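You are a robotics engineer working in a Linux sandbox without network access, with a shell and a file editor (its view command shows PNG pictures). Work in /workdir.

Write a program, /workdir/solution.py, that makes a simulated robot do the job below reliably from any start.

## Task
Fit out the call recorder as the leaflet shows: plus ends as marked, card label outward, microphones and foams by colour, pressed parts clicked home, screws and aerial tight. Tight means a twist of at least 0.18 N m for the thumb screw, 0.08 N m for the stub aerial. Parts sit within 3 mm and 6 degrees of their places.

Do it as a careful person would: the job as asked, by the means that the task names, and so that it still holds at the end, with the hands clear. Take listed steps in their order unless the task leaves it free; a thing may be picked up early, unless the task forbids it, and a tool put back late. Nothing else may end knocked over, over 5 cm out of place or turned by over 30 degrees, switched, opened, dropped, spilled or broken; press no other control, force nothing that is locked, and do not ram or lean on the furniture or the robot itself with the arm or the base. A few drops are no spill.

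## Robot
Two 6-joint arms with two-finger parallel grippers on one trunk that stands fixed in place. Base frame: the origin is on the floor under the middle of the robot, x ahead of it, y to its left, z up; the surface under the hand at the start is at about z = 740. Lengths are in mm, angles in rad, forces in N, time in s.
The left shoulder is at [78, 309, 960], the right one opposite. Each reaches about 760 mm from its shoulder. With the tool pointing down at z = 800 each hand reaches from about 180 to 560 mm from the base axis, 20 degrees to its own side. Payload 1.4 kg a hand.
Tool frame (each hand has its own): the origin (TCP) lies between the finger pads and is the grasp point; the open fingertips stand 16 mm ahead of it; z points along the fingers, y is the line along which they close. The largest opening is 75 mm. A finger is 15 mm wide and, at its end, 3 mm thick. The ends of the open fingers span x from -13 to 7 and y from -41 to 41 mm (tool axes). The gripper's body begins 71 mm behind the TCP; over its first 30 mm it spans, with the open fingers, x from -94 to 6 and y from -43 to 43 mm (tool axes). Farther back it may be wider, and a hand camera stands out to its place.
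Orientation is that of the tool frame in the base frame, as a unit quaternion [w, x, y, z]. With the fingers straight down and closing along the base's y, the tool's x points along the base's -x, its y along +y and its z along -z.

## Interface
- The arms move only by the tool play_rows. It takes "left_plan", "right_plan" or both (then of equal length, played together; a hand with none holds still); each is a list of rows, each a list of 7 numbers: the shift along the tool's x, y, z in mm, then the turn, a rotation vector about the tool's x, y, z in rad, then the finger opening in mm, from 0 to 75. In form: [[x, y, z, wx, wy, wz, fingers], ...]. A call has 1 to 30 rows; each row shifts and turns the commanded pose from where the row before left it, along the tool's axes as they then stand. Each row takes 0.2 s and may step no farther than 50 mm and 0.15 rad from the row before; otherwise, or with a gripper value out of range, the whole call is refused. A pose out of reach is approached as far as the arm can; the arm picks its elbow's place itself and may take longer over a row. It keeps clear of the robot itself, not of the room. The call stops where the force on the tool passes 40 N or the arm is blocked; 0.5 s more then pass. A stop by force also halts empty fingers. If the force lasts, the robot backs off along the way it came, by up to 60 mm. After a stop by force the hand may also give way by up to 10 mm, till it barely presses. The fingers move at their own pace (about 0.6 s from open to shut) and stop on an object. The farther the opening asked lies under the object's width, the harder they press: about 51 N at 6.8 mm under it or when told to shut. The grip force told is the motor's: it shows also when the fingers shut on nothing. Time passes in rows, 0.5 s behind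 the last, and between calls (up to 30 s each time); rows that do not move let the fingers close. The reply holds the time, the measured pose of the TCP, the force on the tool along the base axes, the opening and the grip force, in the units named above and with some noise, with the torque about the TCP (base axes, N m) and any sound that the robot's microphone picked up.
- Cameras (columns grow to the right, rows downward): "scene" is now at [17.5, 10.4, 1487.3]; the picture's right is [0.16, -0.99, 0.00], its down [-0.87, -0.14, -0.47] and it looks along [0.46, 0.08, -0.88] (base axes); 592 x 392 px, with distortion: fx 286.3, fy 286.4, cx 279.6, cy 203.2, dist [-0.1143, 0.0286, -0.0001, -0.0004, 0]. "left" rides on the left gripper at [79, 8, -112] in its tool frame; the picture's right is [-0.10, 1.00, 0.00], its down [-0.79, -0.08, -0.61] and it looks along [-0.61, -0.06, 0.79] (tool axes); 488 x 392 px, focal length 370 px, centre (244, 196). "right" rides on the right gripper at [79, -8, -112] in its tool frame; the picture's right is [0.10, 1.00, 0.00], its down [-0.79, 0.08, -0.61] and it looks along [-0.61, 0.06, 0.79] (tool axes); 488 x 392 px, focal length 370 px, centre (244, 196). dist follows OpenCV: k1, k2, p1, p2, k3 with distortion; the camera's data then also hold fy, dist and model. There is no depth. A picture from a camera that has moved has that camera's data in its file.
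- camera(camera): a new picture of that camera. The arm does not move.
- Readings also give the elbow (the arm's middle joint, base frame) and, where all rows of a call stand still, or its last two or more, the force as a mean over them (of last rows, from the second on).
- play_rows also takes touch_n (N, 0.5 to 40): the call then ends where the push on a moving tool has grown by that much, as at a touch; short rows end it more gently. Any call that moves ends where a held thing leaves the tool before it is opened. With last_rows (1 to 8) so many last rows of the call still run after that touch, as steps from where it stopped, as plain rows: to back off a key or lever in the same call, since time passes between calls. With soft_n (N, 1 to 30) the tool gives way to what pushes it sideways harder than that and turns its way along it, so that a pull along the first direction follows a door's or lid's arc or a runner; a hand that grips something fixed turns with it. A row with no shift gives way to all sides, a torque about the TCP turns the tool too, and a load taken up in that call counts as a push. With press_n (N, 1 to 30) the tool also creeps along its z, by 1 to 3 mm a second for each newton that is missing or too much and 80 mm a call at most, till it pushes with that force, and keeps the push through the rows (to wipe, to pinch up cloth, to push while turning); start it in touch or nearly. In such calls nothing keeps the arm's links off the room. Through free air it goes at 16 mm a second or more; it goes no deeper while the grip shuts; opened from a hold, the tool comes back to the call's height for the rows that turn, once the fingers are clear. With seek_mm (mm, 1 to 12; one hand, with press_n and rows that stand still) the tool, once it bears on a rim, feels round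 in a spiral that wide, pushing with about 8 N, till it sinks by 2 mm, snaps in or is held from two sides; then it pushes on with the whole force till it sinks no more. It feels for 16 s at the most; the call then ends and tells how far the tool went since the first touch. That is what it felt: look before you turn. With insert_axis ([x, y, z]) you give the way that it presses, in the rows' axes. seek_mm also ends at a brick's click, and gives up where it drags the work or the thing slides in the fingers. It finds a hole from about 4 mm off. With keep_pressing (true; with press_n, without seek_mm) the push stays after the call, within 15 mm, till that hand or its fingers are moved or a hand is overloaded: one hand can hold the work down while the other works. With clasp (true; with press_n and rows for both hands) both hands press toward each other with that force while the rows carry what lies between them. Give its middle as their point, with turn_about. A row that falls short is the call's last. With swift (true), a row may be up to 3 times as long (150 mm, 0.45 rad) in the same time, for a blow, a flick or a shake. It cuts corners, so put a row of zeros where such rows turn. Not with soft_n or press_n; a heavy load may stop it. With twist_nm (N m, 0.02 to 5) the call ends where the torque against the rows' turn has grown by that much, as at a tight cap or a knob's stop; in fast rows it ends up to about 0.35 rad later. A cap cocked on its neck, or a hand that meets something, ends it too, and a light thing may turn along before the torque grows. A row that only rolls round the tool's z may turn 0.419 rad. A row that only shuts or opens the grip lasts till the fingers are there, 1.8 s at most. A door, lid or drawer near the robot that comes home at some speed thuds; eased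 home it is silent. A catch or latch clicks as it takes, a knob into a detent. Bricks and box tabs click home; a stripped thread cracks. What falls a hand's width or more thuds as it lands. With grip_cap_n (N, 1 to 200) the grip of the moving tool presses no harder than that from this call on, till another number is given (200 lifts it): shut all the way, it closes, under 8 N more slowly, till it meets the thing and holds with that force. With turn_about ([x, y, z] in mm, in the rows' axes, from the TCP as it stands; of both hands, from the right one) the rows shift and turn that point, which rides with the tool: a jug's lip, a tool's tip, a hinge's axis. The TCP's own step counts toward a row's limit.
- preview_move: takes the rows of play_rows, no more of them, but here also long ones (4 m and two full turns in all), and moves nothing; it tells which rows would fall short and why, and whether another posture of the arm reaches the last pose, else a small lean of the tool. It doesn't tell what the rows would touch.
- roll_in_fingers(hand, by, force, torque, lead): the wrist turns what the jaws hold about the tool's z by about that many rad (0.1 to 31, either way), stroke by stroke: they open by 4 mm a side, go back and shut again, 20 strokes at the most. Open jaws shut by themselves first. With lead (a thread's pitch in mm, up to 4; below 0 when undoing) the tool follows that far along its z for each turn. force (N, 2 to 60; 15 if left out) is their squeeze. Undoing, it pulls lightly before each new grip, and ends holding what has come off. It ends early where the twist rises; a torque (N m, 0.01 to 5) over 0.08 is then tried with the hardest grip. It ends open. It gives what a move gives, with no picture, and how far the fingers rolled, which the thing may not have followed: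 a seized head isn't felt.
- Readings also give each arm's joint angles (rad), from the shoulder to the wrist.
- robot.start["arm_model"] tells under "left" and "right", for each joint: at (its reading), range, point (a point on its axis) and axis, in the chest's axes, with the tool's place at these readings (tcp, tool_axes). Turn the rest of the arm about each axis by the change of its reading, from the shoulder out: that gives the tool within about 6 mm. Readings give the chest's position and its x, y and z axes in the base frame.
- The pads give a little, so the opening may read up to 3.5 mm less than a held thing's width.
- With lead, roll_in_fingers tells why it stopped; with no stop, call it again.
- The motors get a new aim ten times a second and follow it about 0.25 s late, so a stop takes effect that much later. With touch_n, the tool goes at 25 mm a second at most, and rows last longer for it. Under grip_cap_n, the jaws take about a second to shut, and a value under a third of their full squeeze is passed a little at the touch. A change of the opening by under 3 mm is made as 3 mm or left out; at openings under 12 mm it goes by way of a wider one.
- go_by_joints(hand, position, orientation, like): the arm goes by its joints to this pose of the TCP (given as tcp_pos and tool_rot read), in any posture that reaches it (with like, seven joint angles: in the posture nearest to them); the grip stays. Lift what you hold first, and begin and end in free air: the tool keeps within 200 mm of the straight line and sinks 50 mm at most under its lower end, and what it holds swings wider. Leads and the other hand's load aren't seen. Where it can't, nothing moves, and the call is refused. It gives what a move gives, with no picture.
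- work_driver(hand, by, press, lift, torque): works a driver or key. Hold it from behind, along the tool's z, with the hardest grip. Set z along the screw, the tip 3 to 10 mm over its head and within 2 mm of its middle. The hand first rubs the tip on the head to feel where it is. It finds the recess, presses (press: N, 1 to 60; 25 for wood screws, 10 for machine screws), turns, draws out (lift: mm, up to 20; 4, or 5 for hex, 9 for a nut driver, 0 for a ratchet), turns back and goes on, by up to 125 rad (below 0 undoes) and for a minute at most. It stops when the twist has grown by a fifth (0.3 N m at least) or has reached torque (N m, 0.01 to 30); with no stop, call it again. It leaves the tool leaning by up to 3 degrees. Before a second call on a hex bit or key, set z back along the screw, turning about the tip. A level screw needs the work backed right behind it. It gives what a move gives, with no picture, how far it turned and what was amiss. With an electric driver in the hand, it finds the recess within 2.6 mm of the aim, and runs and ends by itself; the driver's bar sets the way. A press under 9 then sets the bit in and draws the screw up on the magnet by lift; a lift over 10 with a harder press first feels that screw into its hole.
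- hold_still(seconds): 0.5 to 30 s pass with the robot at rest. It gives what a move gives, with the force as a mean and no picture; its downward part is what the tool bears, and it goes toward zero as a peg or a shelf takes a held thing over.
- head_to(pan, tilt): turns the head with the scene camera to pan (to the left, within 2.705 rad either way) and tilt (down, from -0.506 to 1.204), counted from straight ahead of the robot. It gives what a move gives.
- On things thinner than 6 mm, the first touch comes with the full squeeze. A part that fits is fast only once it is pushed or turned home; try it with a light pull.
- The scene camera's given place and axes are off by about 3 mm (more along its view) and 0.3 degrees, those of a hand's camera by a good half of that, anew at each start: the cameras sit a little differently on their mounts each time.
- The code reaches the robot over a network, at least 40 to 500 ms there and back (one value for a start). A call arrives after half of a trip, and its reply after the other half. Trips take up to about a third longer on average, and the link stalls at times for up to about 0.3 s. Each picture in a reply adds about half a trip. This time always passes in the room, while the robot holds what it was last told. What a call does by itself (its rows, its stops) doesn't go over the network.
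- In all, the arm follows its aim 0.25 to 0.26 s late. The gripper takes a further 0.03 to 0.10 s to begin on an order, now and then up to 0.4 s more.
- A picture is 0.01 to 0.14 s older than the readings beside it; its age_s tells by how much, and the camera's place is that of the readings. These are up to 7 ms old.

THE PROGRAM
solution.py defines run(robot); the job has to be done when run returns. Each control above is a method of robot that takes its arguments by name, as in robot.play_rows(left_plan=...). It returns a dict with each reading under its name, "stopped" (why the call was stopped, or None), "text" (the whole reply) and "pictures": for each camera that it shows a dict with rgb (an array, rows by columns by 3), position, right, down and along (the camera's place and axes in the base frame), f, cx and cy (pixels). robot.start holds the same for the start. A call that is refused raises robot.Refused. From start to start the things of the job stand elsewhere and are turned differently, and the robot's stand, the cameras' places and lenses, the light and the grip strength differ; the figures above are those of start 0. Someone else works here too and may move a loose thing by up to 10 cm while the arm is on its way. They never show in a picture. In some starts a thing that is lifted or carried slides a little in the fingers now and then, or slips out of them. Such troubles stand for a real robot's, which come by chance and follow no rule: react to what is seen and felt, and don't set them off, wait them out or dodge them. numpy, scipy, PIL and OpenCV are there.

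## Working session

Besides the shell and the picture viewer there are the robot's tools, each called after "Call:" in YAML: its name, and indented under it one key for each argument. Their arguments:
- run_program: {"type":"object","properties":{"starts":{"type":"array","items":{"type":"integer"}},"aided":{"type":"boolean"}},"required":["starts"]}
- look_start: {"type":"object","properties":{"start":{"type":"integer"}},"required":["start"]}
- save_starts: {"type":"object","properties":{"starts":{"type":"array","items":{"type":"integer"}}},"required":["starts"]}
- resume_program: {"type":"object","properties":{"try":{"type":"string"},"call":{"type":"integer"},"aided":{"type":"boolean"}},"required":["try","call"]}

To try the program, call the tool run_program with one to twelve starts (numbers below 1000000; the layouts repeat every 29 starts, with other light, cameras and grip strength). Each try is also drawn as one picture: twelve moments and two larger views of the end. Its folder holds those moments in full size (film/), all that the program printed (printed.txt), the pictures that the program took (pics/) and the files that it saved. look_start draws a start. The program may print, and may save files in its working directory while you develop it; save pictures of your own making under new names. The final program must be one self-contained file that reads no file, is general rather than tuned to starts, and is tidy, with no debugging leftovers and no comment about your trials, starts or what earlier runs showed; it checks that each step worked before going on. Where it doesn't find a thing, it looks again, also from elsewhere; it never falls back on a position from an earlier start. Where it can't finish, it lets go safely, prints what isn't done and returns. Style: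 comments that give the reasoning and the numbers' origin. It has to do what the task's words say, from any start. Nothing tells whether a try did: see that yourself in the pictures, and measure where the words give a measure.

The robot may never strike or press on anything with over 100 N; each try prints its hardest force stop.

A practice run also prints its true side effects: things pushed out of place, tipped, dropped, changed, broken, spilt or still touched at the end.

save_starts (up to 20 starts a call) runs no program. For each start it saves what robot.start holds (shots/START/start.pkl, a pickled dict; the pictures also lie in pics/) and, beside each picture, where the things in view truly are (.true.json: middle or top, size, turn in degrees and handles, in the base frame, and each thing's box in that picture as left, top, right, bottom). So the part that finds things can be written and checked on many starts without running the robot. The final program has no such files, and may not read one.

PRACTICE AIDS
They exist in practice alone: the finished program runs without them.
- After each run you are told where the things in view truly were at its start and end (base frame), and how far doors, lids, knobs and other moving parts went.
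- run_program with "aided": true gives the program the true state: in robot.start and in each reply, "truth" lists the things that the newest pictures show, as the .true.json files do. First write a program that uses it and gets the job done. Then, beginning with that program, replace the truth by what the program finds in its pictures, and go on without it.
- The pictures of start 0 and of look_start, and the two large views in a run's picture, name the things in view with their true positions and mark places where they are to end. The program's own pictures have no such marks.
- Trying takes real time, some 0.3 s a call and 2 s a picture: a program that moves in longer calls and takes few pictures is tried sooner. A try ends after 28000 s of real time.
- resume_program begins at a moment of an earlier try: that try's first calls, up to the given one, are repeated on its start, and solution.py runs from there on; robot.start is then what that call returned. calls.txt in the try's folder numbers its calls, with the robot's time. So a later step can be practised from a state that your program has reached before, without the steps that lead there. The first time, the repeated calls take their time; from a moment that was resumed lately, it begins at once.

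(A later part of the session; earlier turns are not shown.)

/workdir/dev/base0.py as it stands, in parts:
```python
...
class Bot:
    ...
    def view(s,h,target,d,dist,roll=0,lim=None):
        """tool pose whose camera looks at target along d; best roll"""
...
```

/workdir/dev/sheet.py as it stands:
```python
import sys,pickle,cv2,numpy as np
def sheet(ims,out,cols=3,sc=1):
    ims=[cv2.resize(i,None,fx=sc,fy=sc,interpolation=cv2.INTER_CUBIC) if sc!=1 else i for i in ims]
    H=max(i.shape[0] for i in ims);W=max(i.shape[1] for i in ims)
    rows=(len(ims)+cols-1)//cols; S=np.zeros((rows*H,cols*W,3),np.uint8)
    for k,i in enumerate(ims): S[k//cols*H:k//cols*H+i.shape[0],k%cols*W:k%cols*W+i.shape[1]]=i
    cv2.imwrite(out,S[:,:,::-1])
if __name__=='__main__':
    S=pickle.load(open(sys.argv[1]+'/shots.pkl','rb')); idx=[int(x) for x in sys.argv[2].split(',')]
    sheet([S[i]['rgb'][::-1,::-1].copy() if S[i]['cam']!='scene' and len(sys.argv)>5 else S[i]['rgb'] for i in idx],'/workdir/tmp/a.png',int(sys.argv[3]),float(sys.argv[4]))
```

```bash
cd /workdir/dev; cat > p1_math.py <<'E'
import cv2
import numpy as np
from scipy.spatial.transform import Rotation

# ---------------------------------------------------------------- geometry
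# Poses are 4 x 4 matrices, lengths are in mm and angles in rad.
X, Y, Z = np.eye(3)


def unit(v):
    v = np.asarray(v, float)
    return v / (np.linalg.norm(v, axis=-1, keepdims=True) + 1e-12)


def norm(v):
    return float(np.linalg.norm(v))


def shift(*p):
    T = np.eye(4)
    T[:3, 3] = p if len(p) == 3 else p[0]
    return T


def turn(vector):
    T = np.eye(4)
    T[:3, :3] = cv2.Rodrigues(np.asarray(vector, float))[0]
    return T


def frame(x, z, origin):
    """The pose with this z axis, and its x axis as near to x as can be."""
    z = unit(z)
    y = unit(np.cross(z, x))
    T = shift(origin)
    T[:3, :3] = np.array([np.cross(y, z), y, z]).T
    return T


def inv(T):
    out = np.eye(4)
    out[:3, :3] = T[:3, :3].T
    out[:3, 3] = -T[:3, :3].T @ T[:3, 3]
    return out


def apply(T, points):
    return np.asarray(points, float) @ T[:3, :3].T + T[:3, 3]


def rotvec(T):
    return Rotation.from_matrix(T[:3, :3]).as_rotvec()


def nudge(x):
    """The pose of a shift x[:3] and a rotation vector x[3:6]."""
    T = turn(x[3:6])
    T[:3, 3] = x[:3]
    return T


def gap(A, B):
    """Shift and turn from pose A to pose B, in A's axes."""
    D = inv(A) @ B
    return np.r_[D[:3, 3], rotvec(D)]


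def yaw_of(T):
    return float(np.arctan2(T[1, 0], T[0, 0]))


def wrap(angle):
    return (angle + np.pi) % (2 * np.pi) - np.pi


def circle(radius, centre, n=24):
    a = 2 * np.pi * np.arange(n) / n
    return np.c_[radius * np.cos(a), radius * np.sin(a), np.zeros(n)] + centre


class Mesh:
    """Convex coloured faces. Faces that are not 'sure' hide what lies behind
    them, but their edges are not looked for in a picture."""

    def __init__(self):
        self.faces, self.colour, self.sure = [], [], []

    def face(self, points, colour, sure=True):
        self.faces.append(np.asarray(points, float))
        self.colour.append(colour)
        self.sure.append(sure)

    def loft(self, rings, colours, sure=True):
        """Skin over rings (anticlockwise seen from the last one). One colour
        for each band; the two ends come first and last. None leaves it out."""
        rings = np.asarray(rings, float)
        if colours[0] is not None:
            self.face(rings[0][::-1], colours[0], sure)
        for a, b, colour in zip(rings, rings[1:], colours[1:]):
            for i in range(len(a) if colour is not None else 0):
                self.face([a[i - 1], a[i], b[i], b[i - 1]], colour, sure)
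        if colours[-1] is not None:
            self.face(rings[-1], colours[-1], sure)

    def box(self, xs, ys, zs, colour, sure=True):
        (x0, x1), (y0, y1) = sorted(xs), sorted(ys)
        self.loft([[(x0, y0, z), (x1, y0, z), (x1, y1, z), (x0, y1, z)] for z in zs], [colour] * 3, sure)

    def lathe(self, profile, colours, centre=(0, 0), sure=True):
        """A body of revolution from (radius, height) pairs."""
        self.loft([circle(r, (*centre, z)) for r, z in profile], colours, sure)

    def patch(self, xs, ys, z, colour, sure=True):
        (x0, x1), (y0, y1) = sorted(xs), sorted(ys)
        self.face([(x0, y0, z), (x1, y0, z), (x1, y1, z), (x0, y1, z)], colour, sure)

    def done(self):
        self.colour = np.array(self.colour, np.float32)
        self.points = np.vstack(self.faces)
        self.start = np.cumsum([0] + [len(f) for f in self.faces])
        self.normal = unit([np.cross(f, np.roll(f, -1, 0)).sum(0) for f in self.faces])
        owners = {}
        for k, f in enumerate(self.faces):
            keys = [tuple(p) for p in f.round(3)]
            for i in range(len(f) if self.sure[k] else 0):
                edge = (self.start[k] + (i - 1) % len(f), self.start[k] + i)
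                owners.setdefault(frozenset((keys[i - 1], keys[i])), [edge]).append(k)
        self.edge = np.array([o[0] for o in owners.values()], int).reshape(-1, 2)
        self.sides = np.array([(o[1], o[-1]) for o in owners.values()], int).reshape(-1, 2)
        a, b = self.sides.T
        self.sharp = ((a == b) | ((self.normal[a] * self.normal[b]).sum(1) < 0.8)
                      | (self.colour[a] != self.colour[b]).any(1))
        return self
E
cat > p3_vision.py <<'E'
from p1_math import *

# ------------------------------------------------------------------ vision
# Things are found by drawing their models into a picture and moving them till
# the drawn edges lie on the picture's edges.
MAT = np.float32((180, 166, 136))   # pictures are scaled so that the table has this colour
# Brightness and two colour differences; colour weighs more as shading spares it.
OPPONENT = np.float32([[0.33, 0.34, 0.33], [0.9, -0.9, 0], [0.4, 0.4, -0.8]])


class View:
    """A picture as a pinhole camera at `pose` (x right, y down, z along) sees it."""

    def __init__(self, rgb, f, centre, pose):
        self.rgb, self.f, self.centre, self.pose = rgb, f, np.array(centre, float), pose
        self.size = np.array(rgb.shape[1::-1])
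        self.tones = rgb @ OPPONENT.T
        self.robot = []     # (mesh, pose in the camera's frame) of robot parts in view

    def pixels(self, local):
        return self.f * local[..., :2] / np.maximum(local[..., 2:], 1.0) + self.centre

    def project(self, points):
        return self.pixels(apply(inv(self.pose), points))

    def rays(self, uv):
        uv = (np.asarray(uv, float) - self.centre) / self.f
        return np.concatenate([uv, np.ones_like(uv[..., :1])], -1) @ self.pose[:3, :3].T

    def at_height(self, uv, z):
        d = self.rays(uv)
        return self.pose[:3, 3] + d * (z - self.pose[2, 3]) / np.minimum(d[..., 2:], -1e-3)

    def window(self, mesh, pose, margin):
        """Corners of the part of the picture that holds this mesh."""
        uv = self.project(apply(pose, mesh.points))
        low = np.clip(uv.min(0) - margin, 0, self.size - 2).astype(int)
        return low, np.clip(uv.max(0) + margin + 1, low + 2, self.size).astype(int)


class Drawing:
    """What a view would show of items = [(mesh, pose), ...] and the robot.
    owner is the item's index, -1 for the table and -2 for the robot."""

    def __init__(self, view, items, window=None, zoom=1):
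        self.low, high = window or (np.zeros(2, int), view.size)
        shape = tuple((high - self.low)[::-1] * zoom)
        self.f = view.f * zoom
        self.centre = (view.centre - self.low + 0.5) * zoom - 0.5
        self.near = np.zeros(shape, np.float32)     # 1 / depth
        self.owner = np.full(shape, -1, np.int16)
        self.rgb = np.empty(shape + (3,), np.float32)
        self.rgb[:] = MAT
        self.up = view.pose[2, :3]
        back = inv(view.pose)
        for k, (mesh, pose) in enumerate(items):
            self.add(mesh, back @ pose, k)
        for mesh, local in view.robot:
            self.add(mesh, local, -2)

    def add(self, mesh, local, owner):
        P = apply(local, mesh.points)
        N = mesh.normal @ local[:3, :3].T
        first = mesh.start[:-1]
        away = (N * P[first]).sum(1)
        uv = self.f * P[:, :2] / np.maximum(P[:, 2:], 5.0) + self.centre
        size = self.near.shape[::-1]
        low = np.clip(np.floor(np.minimum.reduceat(uv, first)), 0, size).astype(int)
        high = np.clip(np.ceil(np.maximum.reduceat(uv, first)) + 1, 0, size).astype(int)
        shown = (away < -1e-3) & (high > low).all(1) & (np.minimum.reduceat(P[:, 2], first) > 5)
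        colour = mesh.colour * (0.72 + 0.28 * N @ self.up)[:, None]    # the light comes from above
        for k in np.flatnonzero(shown):
            (u0, v0), (u1, v1) = low[k], high[k]
            mask = np.zeros((v1 - v0, u1 - u0), np.uint8)
            corners = (uv[mesh.start[k]:mesh.start[k + 1]] - low[k]) * 16
            cv2.fillConvexPoly(mask, np.rint(corners).astype(np.int32), 1, shift=4)
            a, b, c = N[k] / away[k]
            near = ((np.arange(u0, u1) - self.centre[0]) * (a / self.f)
                    + ((np.arange(v0, v1) - self.centre[1]) * (b / self.f) + c)[:, None])
            near = np.minimum(near, 1 / P[mesh.start[k]:mesh.start[k + 1], 2].min())
            area = np.s_[v0:v1, u0:u1]
            wins = (mask > 0) & (near > self.near[area])
            self.near[area][wins] = near[wins]
            self.owner[area][wins] = owner
            self.rgb[area][wins] = colour[k]

    def read(self, layer, uv):
        uv = np.clip(np.rint(uv - self.low).astype(int), 0, np.array(layer.shape[1::-1]) - 1)
        return layer[uv[..., 1], uv[..., 0]]


def sample(image, uv):
    uv = uv.astype(np.float32)
    return cv2.remap(image, uv[..., 0], uv[..., 1], cv2.INTER_LINEAR, borderMode=cv2.BORDER_REPLICATE)


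def likeness(seen, wanted, level):
    """0..1: how well colour steps `seen` match the steps `wanted` where the
    picture has the brightness `level`."""
    size, due = np.linalg.norm(seen, axis=-1), np.linalg.norm(wanted, axis=-1)
    cos = (seen * wanted).sum(-1) / (size * due + 1e-6)
    strong = size ** 2 / (size ** 2 + (0.16 * due + 0.03 * level + 2) ** 2)
    return strong * np.maximum(cos, 0) ** 2


class Outline:
    """Points on the edges of items[index] that a view should show, each with
    the colour step that is to be expected across it."""

    def __init__(self, view, items, index, margin=12, most=450):
        self.view = view
        mesh, pose = items[index]
        local = inv(view.pose) @ pose
        P = apply(local, mesh.points)
        front = (mesh.normal @ local[:3, :3].T * P[mesh.start[:-1]]).sum(1) < 0
        a, b = front[mesh.sides].T
        ends = mesh.edge[((a != b) | (mesh.sharp & a)) & (P[mesh.edge, 2].min(1) > 10)]
        uv = view.pixels(P)
        span = uv[ends[:, 1]] - uv[ends[:, 0]]
        length = np.minimum(np.linalg.norm(span, axis=1), 600) + 1e-6
        total = np.r_[0, np.cumsum(length)]
        along = np.arange(0.7, total[-1], np.clip(total[-1] / 1500, 1.5, 3))
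        k = np.searchsorted(total, along) - 1
        self.ends, self.share = ends[k], ((along - total[k]) / length[k])[:, None]
        self.normal = unit(span[k]) @ [[0, 1], [-1, 0]]
        self.lay_on(mesh)
        seen = apply(local, self.points)
        self.uv = view.pixels(seen)

        drawing = Drawing(view, items, view.window(mesh, pose, margin + 4))
        across = self.uv[:, None] + self.normal[:, None] * np.array([-1.6, 1.6])[:, None]
        tones = drawing.read(drawing.rgb, across) @ OPPONENT.T
        self.step = tones[:, 1] - tones[:, 0]
        owner = drawing.read(drawing.owner, across)
        hidden = cv2.dilate((drawing.owner == -2).astype(np.uint8), np.ones((5, 5), np.uint8))
        keep = np.flatnonzero(
            (drawing.read(drawing.near, across).min(1) * (seen[:, 2] - 2.5) < 1) & (owner == index).any(1)
            & (np.linalg.norm(self.step, axis=1) > 12) & (drawing.read(hidden, self.uv) == 0)
            & ((self.uv > 3) & (self.uv < view.size - 4)).all(1))
        if len(keep) > most:
            keep = keep[np.linspace(0, len(keep) - 1, most).astype(int)]
        for name in ("ends", "share", "normal", "points", "uv", "step"):
            setattr(self, name, getattr(self, name)[keep])
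        self.count = len(keep)

    def lay_on(self, mesh):
        self.points = (1 - self.share) * mesh.points[self.ends[:, 0]] + self.share * mesh.points[self.ends[:, 1]]

    def slide(self, reach, best=3):
        """The likeliest shifts in the picture, within `reach` px, of the outline as a whole."""
        pick = np.s_[::max(1, self.count // 160)]
        stride = 1.0 if reach <= 10 else 2.0
        line = np.arange(-reach, reach + 0.1, stride)
        shifts = np.stack(np.meshgrid(line, line), -1).reshape(-1, 2)
        soft = cv2.GaussianBlur(self.view.tones, (0, 0), 0.6 * stride)
        at = self.uv[pick] + shifts[:, None]
        a, b = (sample(soft, at + s * stride * self.normal[pick]) for s in (-1.1, 1.1))
        score = likeness(b - a, self.step[pick], (a + b)[..., 0] / 2).mean(1).reshape(len(line), -1)
        peaks = np.flatnonzero(score >= cv2.dilate(score, np.ones((5, 5), np.uint8)))
        peaks = peaks[np.argsort(-score.ravel()[peaks])[:best]]
        return [(float(score.ravel()[k]), shifts[k]) for k in peaks]

    def search(self, reach):
        """Finds up to four edges across each point, to a fraction of a pixel."""
        s = np.arange(-reach - 1.5, reach + 1.6, 0.5)
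        at = self.uv[:, None] + self.normal[:, None] * s[:, None]
        side = self.normal[:, None, ::-1] * (0.8, -0.8)
        line = sum(sample(self.view.tones, at + k * side) for k in (-1, 0, 1)) / 3
        steps, s = line[:, 4:] - line[:, :-4], s[2:-2]
        rise = (steps * unit(self.step)[:, None]).sum(-1)
        left, mid, right = rise[:, :-2], rise[:, 1:-1], rise[:, 2:]
        quality = likeness(steps, self.step[:, None], line[:, 2:-2, 0])[:, 1:-1] * ((mid >= left) & (mid > right))
        exact = s[1:-1] + 0.25 * (right - left) / np.maximum(2 * mid - left - right, 1e-6)
        top = np.argsort(-quality, axis=1)[:, :4]
        self.quality = np.take_along_axis(quality, top, 1)
        self.found = np.clip(np.take_along_axis(exact, top, 1), -reach - 1, reach + 1)

    def offsets(self, local):
        return ((self.view.pixels(apply(local, self.points)) - self.uv) * self.normal).sum(1)

    def match(self, offsets, blur):
        """Each point's miss in px and its weight, taking edges within about `blur` px."""
        miss = offsets[:, None] - self.found
        w = self.quality * np.exp(-0.5 * (miss / blur) ** 2)
        total = w.sum(1) + 1e-9
        return (w * miss).sum(1) / total, total / (total + 0.25)

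    def support(self, offsets):
        """The share of the outline that lies on a fitting edge."""
        miss = offsets[:, None] - self.found
        return float((self.quality * np.exp(-0.5 * (miss / 1.1) ** 2)).max(1).mean())


def settle(outlines, place, x, spread, blurs):
    """Least squares on edges. place(x) gives each outline's pose in its
    camera's frame; x is drawn toward zero with the deviations `spread`.
    Returns x, each outline's support and the covariance of x."""
    spread = np.asarray(spread, float)
    tiny = np.minimum(spread, 1.0) * 1e-3

    def offsets(x):
        return [o.offsets(T) for o, T in zip(outlines, place(x))]

    for k, blur in enumerate(blurs):
        now = offsets(x)
        if k % 3 == 0:
            J = np.array([(np.concatenate(offsets(x + d)) - np.concatenate(now)) / d.sum()
                          for d in np.diag(tiny)]).T
        miss, weight = (np.concatenate(v) for v in zip(*(o.match(d, blur) for o, d in zip(outlines, now))))
        # Neighbouring points err together, so each counts for less than its own 0.3 px.
        weight = weight / (1.0 + blur ** 2)
        H = J.T @ (J * weight[:, None]) + np.diag(spread ** -2)
        x = x - np.linalg.solve(H, J.T @ (weight * miss) + x / spread ** 2)
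    return x, [o.support(d) for o, d in zip(outlines, offsets(x))], np.linalg.inv(H)


WIDE = (3.5, 3, 2.5, 2, 1.6, 1.3, 1, 1, 0.8)
NARROW = (1.5, 1.2, 1, 0.8, 0.7, 0.7)
E
cat > gm.py <<'E'
"""parametric models for calibration"""
from p1_math import *
G=dict(L=115,W=81,wall=29.5,deck=42,dy=39.5,t=3,floor=9.8,bx=103,by=-21,bz=31,bw=9,bin=94,hr=3.2,sx=86,sy=60,sr=15,shr=6,
 px0=-50,px1=14,py0=4.5,py1=-41.5,pl=6,pw=2,rx=66,ry=2.5,rz=19,rro=12.5,rri=10,cx=66,cy=-45,cz=23,cl=15,cw=4,sl=12.5,sw=1.5,
 c0=-58,c1=6,postx=17,posty=14,postz=19,postl=3,postt=1,conx=25,cont=2,conw=7,conz=30,studr=3.2,ledge=36,
 ft=16,fx=5.3,fx0=-3,fz1=11,fx1=-10,fy0=2,fy1=3,fz2=-11,fx2=-30,fy2=7,fi2=0.3,fz3=-52,fx3=-72,fy3=22.5,fi3=3.5,fz4=-62,fx4=-82,fy4=23)
GREEN=(72,84,48);GREY=(140,132,120);DARK=(35,34,33);RED=(165,45,35);YELLOW=(190,150,30);STEEL=(150,145,135);BRASS=(150,110,35);FINGER=(50,48,46);HOLE=(12,13,10)
def case(G):
    g=type('g',(),G);m=Mesh()
    m.box((-g.L,g.L),(g.dy,g.W),(0,g.deck),GREEN)
    rect=lambda d,z:[(-g.L+d,-g.W+d,z),(g.L-d,-g.W+d,z),(g.L-d,g.dy-d,z),(-g.L+d,g.dy-d,z)]
    m.loft([rect(0,0),rect(0,g.wall),rect(g.t,g.wall),rect(g.t,g.floor)],[None,GREEN,GREEN,GREEN,GREY])
    for s,c in((-1,RED),(1,YELLOW)):
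        m.box((s*g.bin,s*(g.L-g.t)),(g.by-g.bw,g.by+g.bw),(g.floor,g.bz),GREEN)
        m.face(circle(g.hr,(s*g.bx,g.by,g.bz+.1)),HOLE)
        m.face(circle(g.sr,(s*g.sx,g.sy,g.deck+.1),32),c)
        m.face(circle(g.shr,(s*g.sx,g.sy,g.deck+.2)),HOLE)
    m.lathe([(g.studr,g.deck),(g.studr,49)],[None,BRASS,BRASS],(0,g.sy))
    for x,cx in((g.px0,g.c0),(g.px1,g.c1)):
        for y in(g.py0,g.py1):
            m.patch((x-g.pl,x+g.pl),(y-g.pw,y+g.pw),g.floor+.1,RED)
            m.patch((x-g.pw,x+g.pw),(y-g.pl,y+g.pl),g.floor+.1,RED)
            for a in(-1,1):
                m.box((cx+a*g.conx,cx+a*(g.conx+g.cont)),(y-g.conw,y+g.conw),(g.floor,g.conz),STEEL,False)
                for b in(-1,1):
                    m.box((cx+a*g.postx-g.postl,cx+a*g.postx+g.postl),(y+b*g.posty-g.postt,y+b*g.posty+g.postt),(g.floor,g.postz),DARK)
    m.lathe([(g.rro,g.floor),(g.rro,g.rz),(g.rri,g.rz),(g.rri,g.floor+.1)],[None,DARK,DARK,DARK,(90,85,78)],(g.rx,g.ry))
    m.box((g.cx-g.cl,g.cx+g.cl),(g.cy-g.cw,g.cy+g.cw),(g.floor,g.cz),(170,165,155),False)
    m.patch((g.cx-g.sl,g.cx+g.sl),(g.cy-g.sw,g.cy+g.sw),g.cz+.1,DARK)
    return m.done()
def finger(G,s):
    g=type('g',(),G);m=Mesh()
    secs=[(g.fz4,g.fx4,g.fi3,g.fy4),(g.fz3,g.fx3,g.fi3,g.fy3),(g.fz2,g.fx2,g.fi2,g.fy2),(g.fz1,g.fx1,0,g.fy1),(g.ft,g.fx0,0,g.fy0)]
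    m.loft([[(x,s*a,z),(g.fx,s*a,z),(g.fx,s*b,z),(x,s*b,z)][::s] for z,x,a,b in secs],[FINGER]*6)
    if s<0: m.box((-2,7),(-22,35),(-72,-62.5),FINGER,False)
    return m.done()
def body():
    m=Mesh();m.box((-90,3),(-43,43),(-105,-72),FINGER,False);return m.done()
E
cat > dv.py <<'E'
"""dev helpers"""
import pickle,sys,time
from p3_vision import *
from sheet import sheet
np.set_printoptions(precision=3,suppress=True,linewidth=170)
MOUNT={'left':shift(78.8,7.85,-112.25)@turn((-0.4962,-0.5475,1.6018)),'right':shift(78.95,-7.55,-112.8)@turn((-0.5335,-0.4838,1.4157))}
def campose(P):
    return frame(P['right'],P['along'],P['position'])
def gain_of(rgb):
    a=rgb.reshape(-1,3).astype(np.float32);s=a.sum(1)+1
    k=(s>250)&(abs((a[:,0]-a[:,2])/s-0.09)<0.06)
    return MAT/np.median(a[k],0)
def overlay(view,outs,Ts=None,sc=2,gamma=0.7):
    im=cv2.resize((255*np.clip(view.rgb/230,0,1)**gamma).astype(np.uint8),None,fx=sc,fy=sc,interpolation=cv2.INTER_CUBIC)
    for k,o in enumerate(outs):
        d=o.offsets(Ts[k]) if Ts is not None else np.zeros(o.count)
        w=o.match(d,0.8)[1] if hasattr(o,'found') else np.ones(o.count)
        for uv,ww in zip(o.uv+o.normal*d[:,None],w):
            u,v=np.rint((uv+.5)*sc-.5).astype(int); im[max(v-1,0):v+1,max(u-1,0):u+1]=(0,255,255) if ww>.5 else (255,0,255)
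    return im
E
cat > ../tmp/cal1.py <<'E'
import sys; sys.path.insert(0,'/workdir/dev')
from dv import *
import gm
case=gm.case(gm.G);F={s:gm.finger(gm.G,s) for s in(-1,1)};B=gm.body()
def robot(h,w,M=None):
    M=inv(MOUNT[h] if M is None else M);return [(F[s],M@shift(0,s*w/2,0)) for s in(-1,1)]+[(B,M)]
def locate(view,mesh,T,reach=44):
    base=view.pose.copy();res=[]
    cands=[]
    for roll in(-.05,0,.05):
        view.pose=base@turn((0,0,roll));o=Outline(view,[(mesh,T)],0,reach)
        cands+=[(sc,roll,d) for sc,d in o.slide(reach,2)]
    for sc,roll,d in sorted(cands,key=lambda c:-c[0])[:3]:
        view.pose=base@turn((0,0,roll))@turn((d[1]/view.f,-d[0]/view.f,0))
        for bl,r in((WIDE,8),(WIDE[2:],5),(NARROW,3)):
            o=Outline(view,[(mesh,T)],0);o.search(r);P=view.pose
            x,sup,C=settle([o],lambda x:[inv(P@nudge(x))@T],np.zeros(6),[8]*3+[.05]*3,bl);view.pose=P@nudge(x)
        res.append((sup[0],view.pose,o))
    res.sort(key=lambda r:-r[0]);view.pose=res[0][1]
    return res[0][0],res[0][2]
if __name__=='__main__':
  out=[];ims=[]
  for run in sys.argv[1:]:
    S=pickle.load(open(f'runs/{run}/shots.pkl','rb'))
    t=[t for t in S[0]['truth'] if t['name']=='recorder case'][0];T=shift(*t['centre'][:2],740)@turn((0,0,np.radians(t['yaw'])))
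    gain={P['cam']:gain_of(P['rgb']) for P in S[::-1] if P['tag']=='fing'}
    for i,P in enumerate(S):
        if P['tag']!='case': continue
        t0=time.time();h=P['cam']
        v=View(P['rgb']*gain[h].astype(np.float32),P['f'],(P['cx']-.5,P['cy']-.5),campose(P));v.robot=robot(h,75)
        sup,o=locate(v,case,T)
        D=v.pose@inv(campose(P))
        print(run,i,h,round(sup,2),o.count,np.degrees(rotvec(D)).round(1),(v.pose[:3,3]-P['position']).round(1),round(time.time()-t0,1))
        out.append(dict(run=run,i=i,view=v,T=T,sup=sup,P=P));ims.append(overlay(v,[o],[inv(v.pose)@T]))
  pickle.dump(out,open('tmp/cal1.pkl','wb'));sheet([ims[k] for k in(0,3,24,30)],'tmp/a.png',2)
E
cd ..; python3 tmp/cal1.py 007_start23 007_start15 | awk 'NR%3==0'
```

```text
007_start23 8 left 0.56 450 [ 2.2  1.7 -0.8] [4.4 6.8 2.9] 0.3
007_start23 11 left 0.54 450 [ 2.5  2.2 -0.7] [ 3.9  6.2 -3.2] 0.3
007_start23 14 left 0.55 450 [ 2.5  1.3 -1.1] [ 6.   3.8 -0.1] 0.3
007_start23 17 left 0.51 450 [ 1.5  1.9 -0.7] [5.4 6.2 0.9] 0.3
007_start23 20 left 0.59 450 [ 2.3  0.9 -0.8] [ 2.1  2.8 -3.9] 0.3
007_start23 23 left 0.62 450 [ 3.3  0.5 -0.9] [ 5.   0.  -2.4] 0.3
007_start23 26 left 0.54 450 [ 3.5  0.7 -0.6] [ 4.3  6.6 -4.9] 0.3
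007_start23 34 right 0.55 450 [ 0.8 -2.   1.9] [-5.3 -0.9 -3.4] 0.3
007_start23 37 right 0.59 450 [ 0.8 -1.5  1.8] [-4.8  2.  -4.1] 0.3
007_start23 40 right 0.58 450 [ 0.9 -1.7  1.9] [-2.2  0.6 -2.4] 0.3
007_start23 43 right 0.55 450 [ 0.6 -3.5  1.7] [-13.1  -2.1   2.5] 0.3
007_start23 46 right 0.55 450 [ 0.9 -1.5  1.5] [-4.6 -2.8 -2.8] 0.3
007_start23 49 right 0.58 450 [ 0.1 -2.8  1.6] [-8.2  0.2 -1.4] 0.3
007_start23 52 right 0.56 450 [ 0.5 -1.9  1.8] [-5.4  0.4 -3.5] 0.3
007_start15 6 left 0.62 450 [ 2.6 -0.4 -2.5] [ 0.7 -5.1  4.5] 0.3
007_start15 9 left 0.6 450 [ 3.2 -1.1 -2.2] [-3.5 -8.8  4.5] 0.3
007_start15 12 left 0.6 450 [ 1.3 -0.1 -3.7] [-0.9  3.9  4.5] 0.3
007_start15 15 left 0.57 450 [ 2.  -0.6 -3.1] [-3.9  4.3 -1.5] 0.3
007_start15 18 left 0.59 450 [ 1.4 -0.9 -3.1] [-1.6  2.6 -0.1] 0.3
007_start15 21 left 0.62 450 [ 2.2 -0.9 -3.1] [0.3 4.1 1.3] 0.3
007_start15 24 left 0.59 450 [ 2.  -0.2 -3.5] [-0.1  1.6  5.2] 0.3
007_start15 27 left 0.61 450 [ 1.5 -0.9 -3.5] [-9.1 -1.2 -0.7] 0.3
007_start15 35 right 0.57 450 [-1.2  3.6  1.9] [11.9 -8.  -7.5] 0.3
007_start15 38 right 0.58 450 [-1.   3.3  0.7] [  4.3 -15.8   3.4] 0.3
007_start15 41 right 0.57 450 [-0.7  3.9  1.8] [12.7 -9.5 -8.9] 0.3
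007_start15 44 right 0.64 450 [-0.9  3.6  0.5] [ 4.1 -9.7  1.7] 0.3
007_start15 47 right 0.61 450 [-2.2  4.   0.9] [ 17.  -10.9  -4.2] 0.3
007_start15 50 right 0.57 450 [-2.3  3.8  1.3] [  1.8 -13.8  -2.9] 0.3
007_start15 53 right 0.55 450 [-1.2  3.9  1.1] [  5.4 -16.5   4.3] 0.3
```

View /workdir/tmp/a.png

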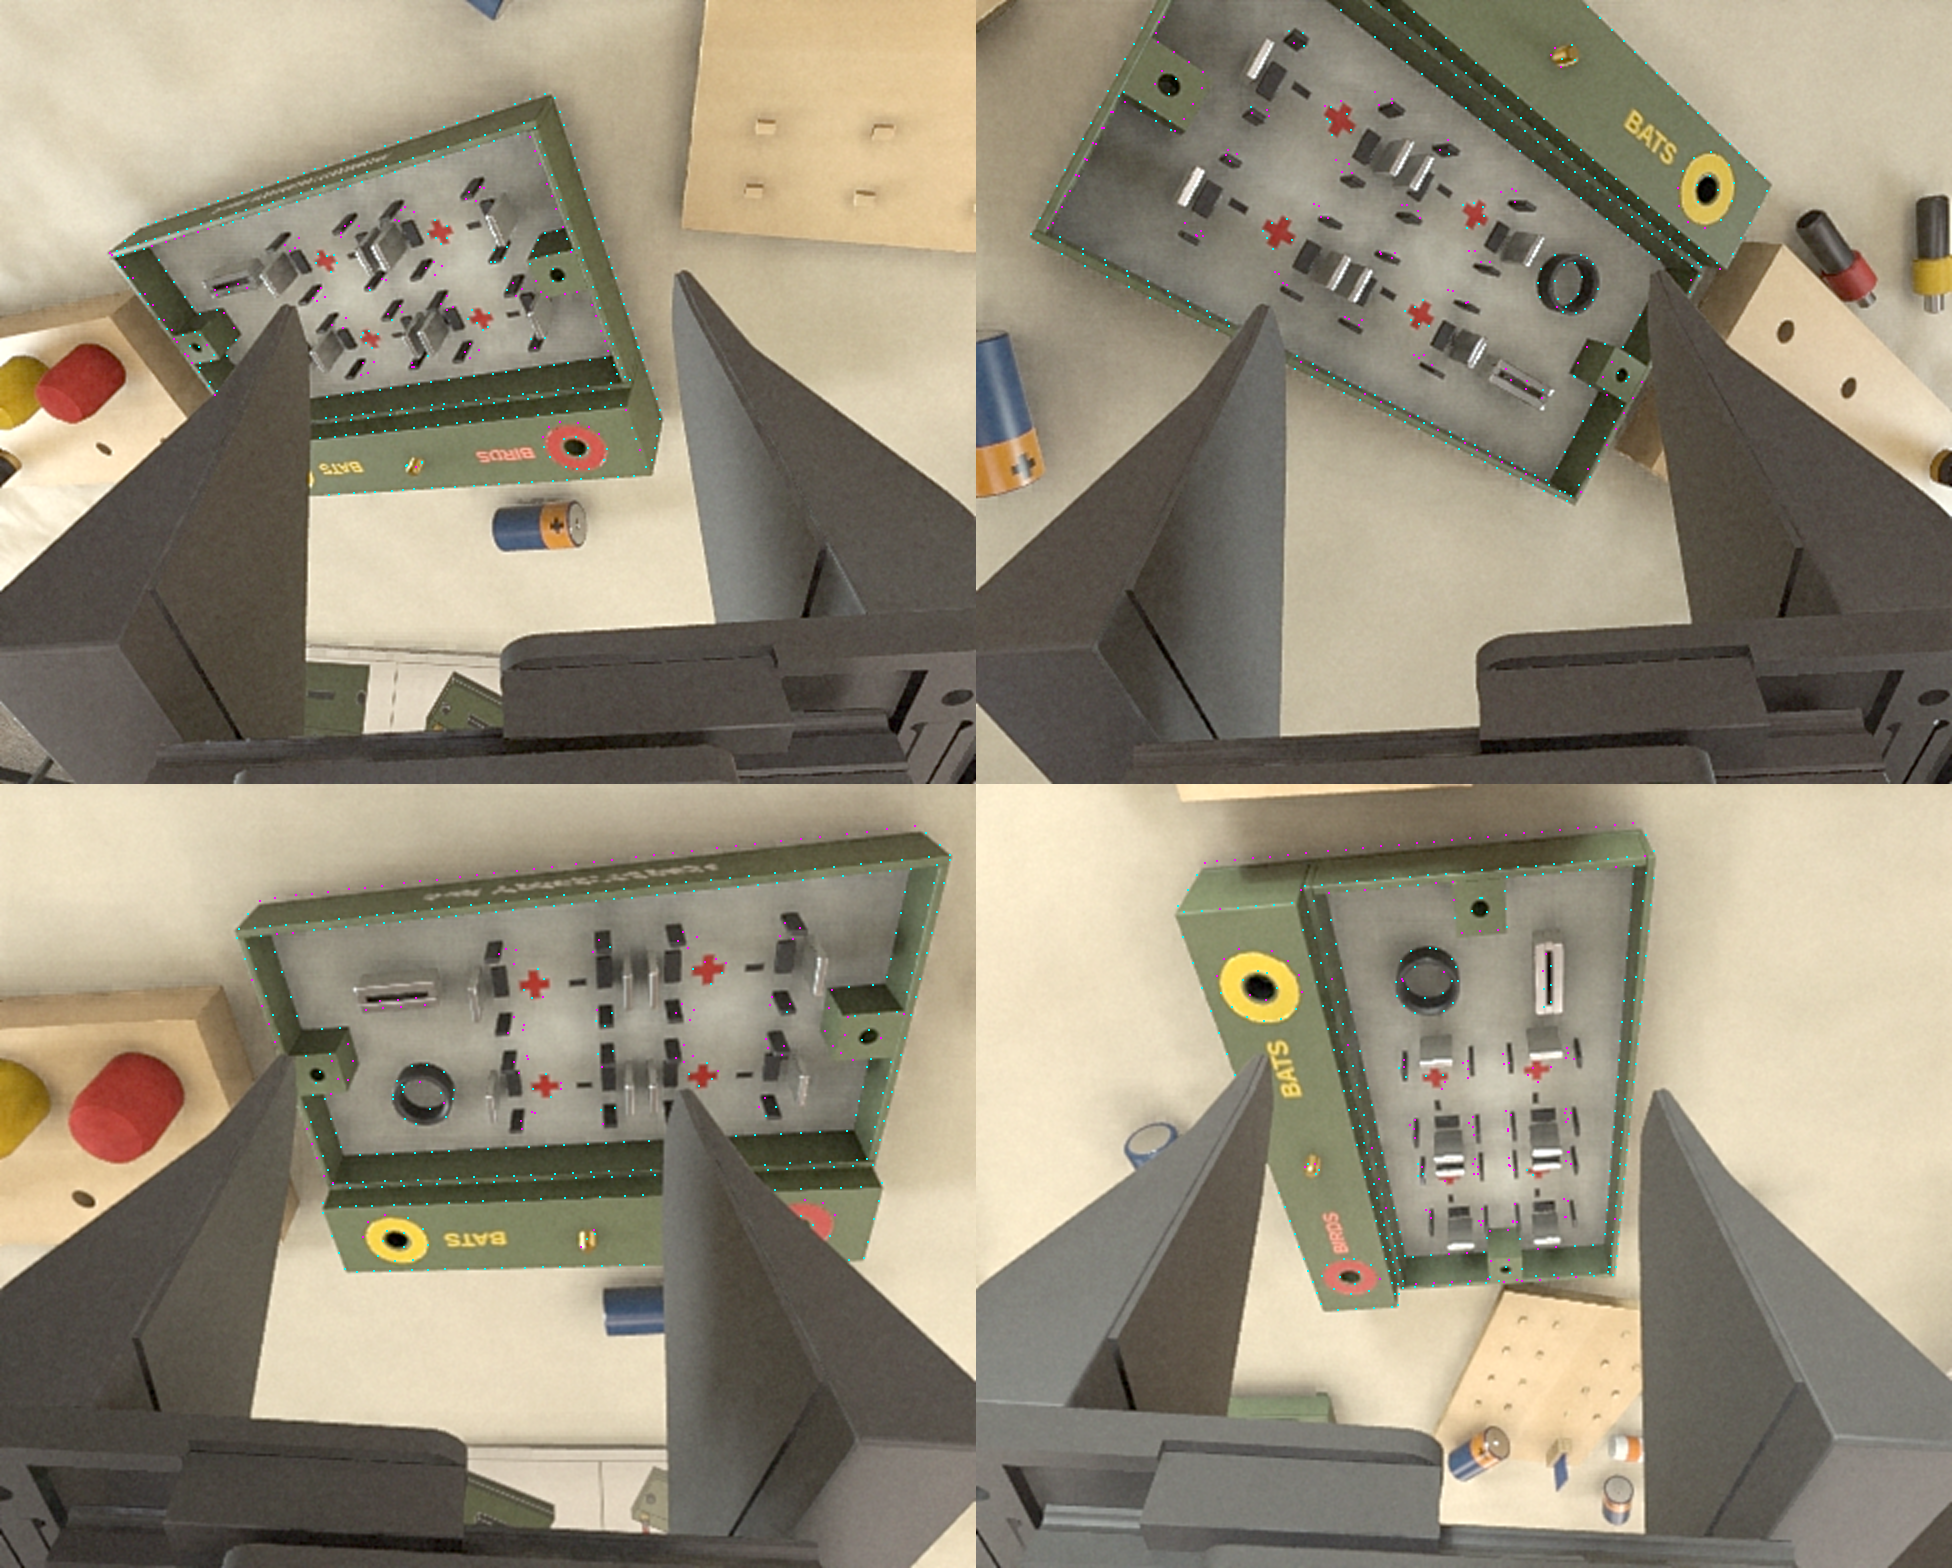

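```bash
cd /workdir; python3 - <<'E'
import re
s=open('dev/gm.py').read()
s=s.replace("m.box((-g.L,g.L),(g.dy,g.W),(0,g.deck),GREEN)","m.box((-g.L,g.L),(g.dy+g.slit,g.W),(g.z0,g.deck),GREEN)").replace("rect(0,0),","rect(0,g.z0),").replace("ledge=36,","z0=4,slit=0.5,").replace("c0=-58,c1=6,postx=17","c0=-60,c1=4,postx=20").replace("conx=25","conx=26").replace("postz=19","postz=21")
open('dev/gm.py','w').write(s)
E
cat > dev/ba.py <<'E'
from dv import *
import gm
def bundle(data,build,G,free,rounds=4,fitf=True,posefree=True,reach=(4,3,2.5,2.5),ctx=lambda d:[]):
    """data: dicts with view,T,key ; joint fit of model params, per-view pose and per-key focal"""
    G=dict(G);keys=sorted({d['key'] for d in data})
    for it in range(rounds):
        m=build(G);ms=[build({**G,k:G[k]+0.01}) for k in free];n=len(free)+len(keys)
        H=np.eye(n)*0.02;g=np.zeros(n);keep=[];sups=[]
        for d in data:
            v=d['view'];o=Outline(v,[(m,d['T'])]+ctx(d),0,most=900);o.search(reach[min(it,len(reach)-1)]);P=v.pose
            if o.count<10: continue
            x,sup,C=settle([o],lambda x:[inv(P)@d['T']@nudge(x)],np.zeros(6),d.get('spread',[8]*3+[.05]*3),NARROW);d['T']=d['T']@nudge(x)
            L=inv(P)@d['T'];now=o.offsets(L);miss,w=o.match(now,1.5 if it<rounds-2 else 0.8);sups.append(sup[0])
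            Jp=np.array([(o.offsets(L@nudge(e))-now)/e.sum() for e in np.diag([1e-3]*3+[1e-5]*3)]).T
            Jg=np.zeros((o.count,n))
            for k,mk in enumerate(ms): o.lay_on(mk);Jg[:,k]=(o.offsets(L)-now)/0.01
            o.lay_on(m)
            if fitf: v.f+=.01;Jg[:,len(free)+keys.index(d['key'])]=(o.offsets(L)-now)/.01;v.f-=.01
            A=np.linalg.inv(Jp.T@(Jp*w[:,None])+np.diag(np.array(d.get('spread',[8]*3+[.05]*3),float)**-2));Bm=Jp.T@(Jg*w[:,None])
            H+=Jg.T@(Jg*w[:,None])-Bm.T@A@Bm;g+=Jg.T@(w*miss)-Bm.T@A@(Jp.T@(w*miss));keep.append((d,A,Bm));d['o']=o
        dx=-np.linalg.solve(H,g)
        for k,name in enumerate(free): G[name]=float(G[name]+np.clip(dx[k],-2,2))
        for d,A,Bm in keep:
            d['view'].f+=dx[len(free)+keys.index(d['key'])];d['T']=d['T']@nudge(-A@Bm@dx)
        print('round',it,round(np.mean(sups),3))
    print({k:round(G[k],2) for k in free});print({d['key']:round(float(d['view'].f),1) for d in data})
    return G
E
cat > tmp/cal2.py <<'E'
import sys; sys.path.insert(0,'/workdir/dev')
from ba import *
D=pickle.load(open('tmp/cal1.pkl','rb'))
for d in D: d['key']=d['run']+d['P']['cam'];d['T0']=d['T'].copy()
free='W wall dy t floor bx by bz bw bin hr sx sy sr shr px0 px1 py0 py1 pl pw rx ry rz rro rri cx cy cz sl sw c0 c1 postx posty postz postl postt studr z0 slit'.split()
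G=bundle(D,gm.case,gm.G,free,7)
pickle.dump((G,D),open('tmp/cal2.pkl','wb'))
E
python3 tmp/cal2.py; cat > tmp/ortho.py <<'E'
import sys; sys.path.insert(0,'/workdir/dev')
from dv import *
G,D=pickle.load(open('tmp/cal2.pkl','rb'))
def plane(origin,ex,ey,w,h,sel,sc=8):
    u,v=np.meshgrid(np.arange(w*sc)/sc,np.arange(h*sc)/sc);P=np.array(origin)+u[...,None]*ex+v[...,None]*ey;L=[]
    for d in D:
        vw=d['view'];c=apply(inv(d['T']),vw.pose[:3,3])-P.mean((0,1))
        if not sel(unit(c)): continue
        uv=vw.project(apply(d['T'],P));dr=Drawing(vw,[]);im=sample(vw.rgb,uv);im[(dr.read(dr.owner,uv)==-2)|(uv<0).any(-1)|(uv>vw.size-1).any(-1)]=np.nan;L.append(im)
    print(len(L));im=np.nan_to_num(np.nanmedian(L,0));im=(255*np.clip(im/230,0,1)**.7).astype(np.uint8)
    for k in range(0,w,10): im[:6,k*sc]=(255,0,0)
    for k in range(0,h,10): im[k*sc,:6]=(255,0,0)
    return im
a=plane((-40,-20,33),X,-Y,130,50,lambda c:c[2]>.9)
b=plane((-40,G['py1']-7,40),X,-Z,130,40,lambda c:c[1]<-.35 and abs(c[0])<.45)
c=plane((-40,-20,G['cz']),X,-Y,130,50,lambda c:c[2]>.8)
cv2.imwrite('tmp/a.png',np.vstack([a,c,b])[:,:,::-1])
E
python3 tmp/ortho.py 2>/dev/null
```

```text
round 0 0.588
round 1 0.646
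round 2 0.655
round 3 0.666
round 4 0.685
round 5 0.715
round 6 0.729
{'W': 80.94, 'wall': 29.98, 'dy': 38.77, 't': 2.8, 'floor': 8.94, 'bx': 102.21, 'by': -21.03, 'bz': 30.22, 'bw': 9.14, 'bin': 92.15, 'hr': 3.07, 'sx': 85.27, 'sy': 60.31, 'sr': 14.0, 'shr': 6.14, 'px0': -49.36, 'px1': 14.83, 'py0': 2.05, 'py1': -44.04, 'pl': 5.54, 'pw': 2.02, 'rx': 66.14, 'ry': 2.1, 'rz': 17.85, 'rro': 12.94, 'rri': 9.88, 'cx': 65.53, 'cy': -45.99, 'cz': 23.23, 'sl': 12.46, 'sw': 1.85, 'c0': -56.12, 'c1': 8.01, 'postx': 19.55, 'posty': 14.65, 'postz': 22.86, 'postl': 2.73, 'postt': 1.04, 'studr': 2.92, 'z0': 4.58, 'slit': 0.94}
{'007_start23left': 370.7, '007_start23right': 368.2, '007_start15left': 369.3, '007_start15right': 368.9}
34
26
65
```

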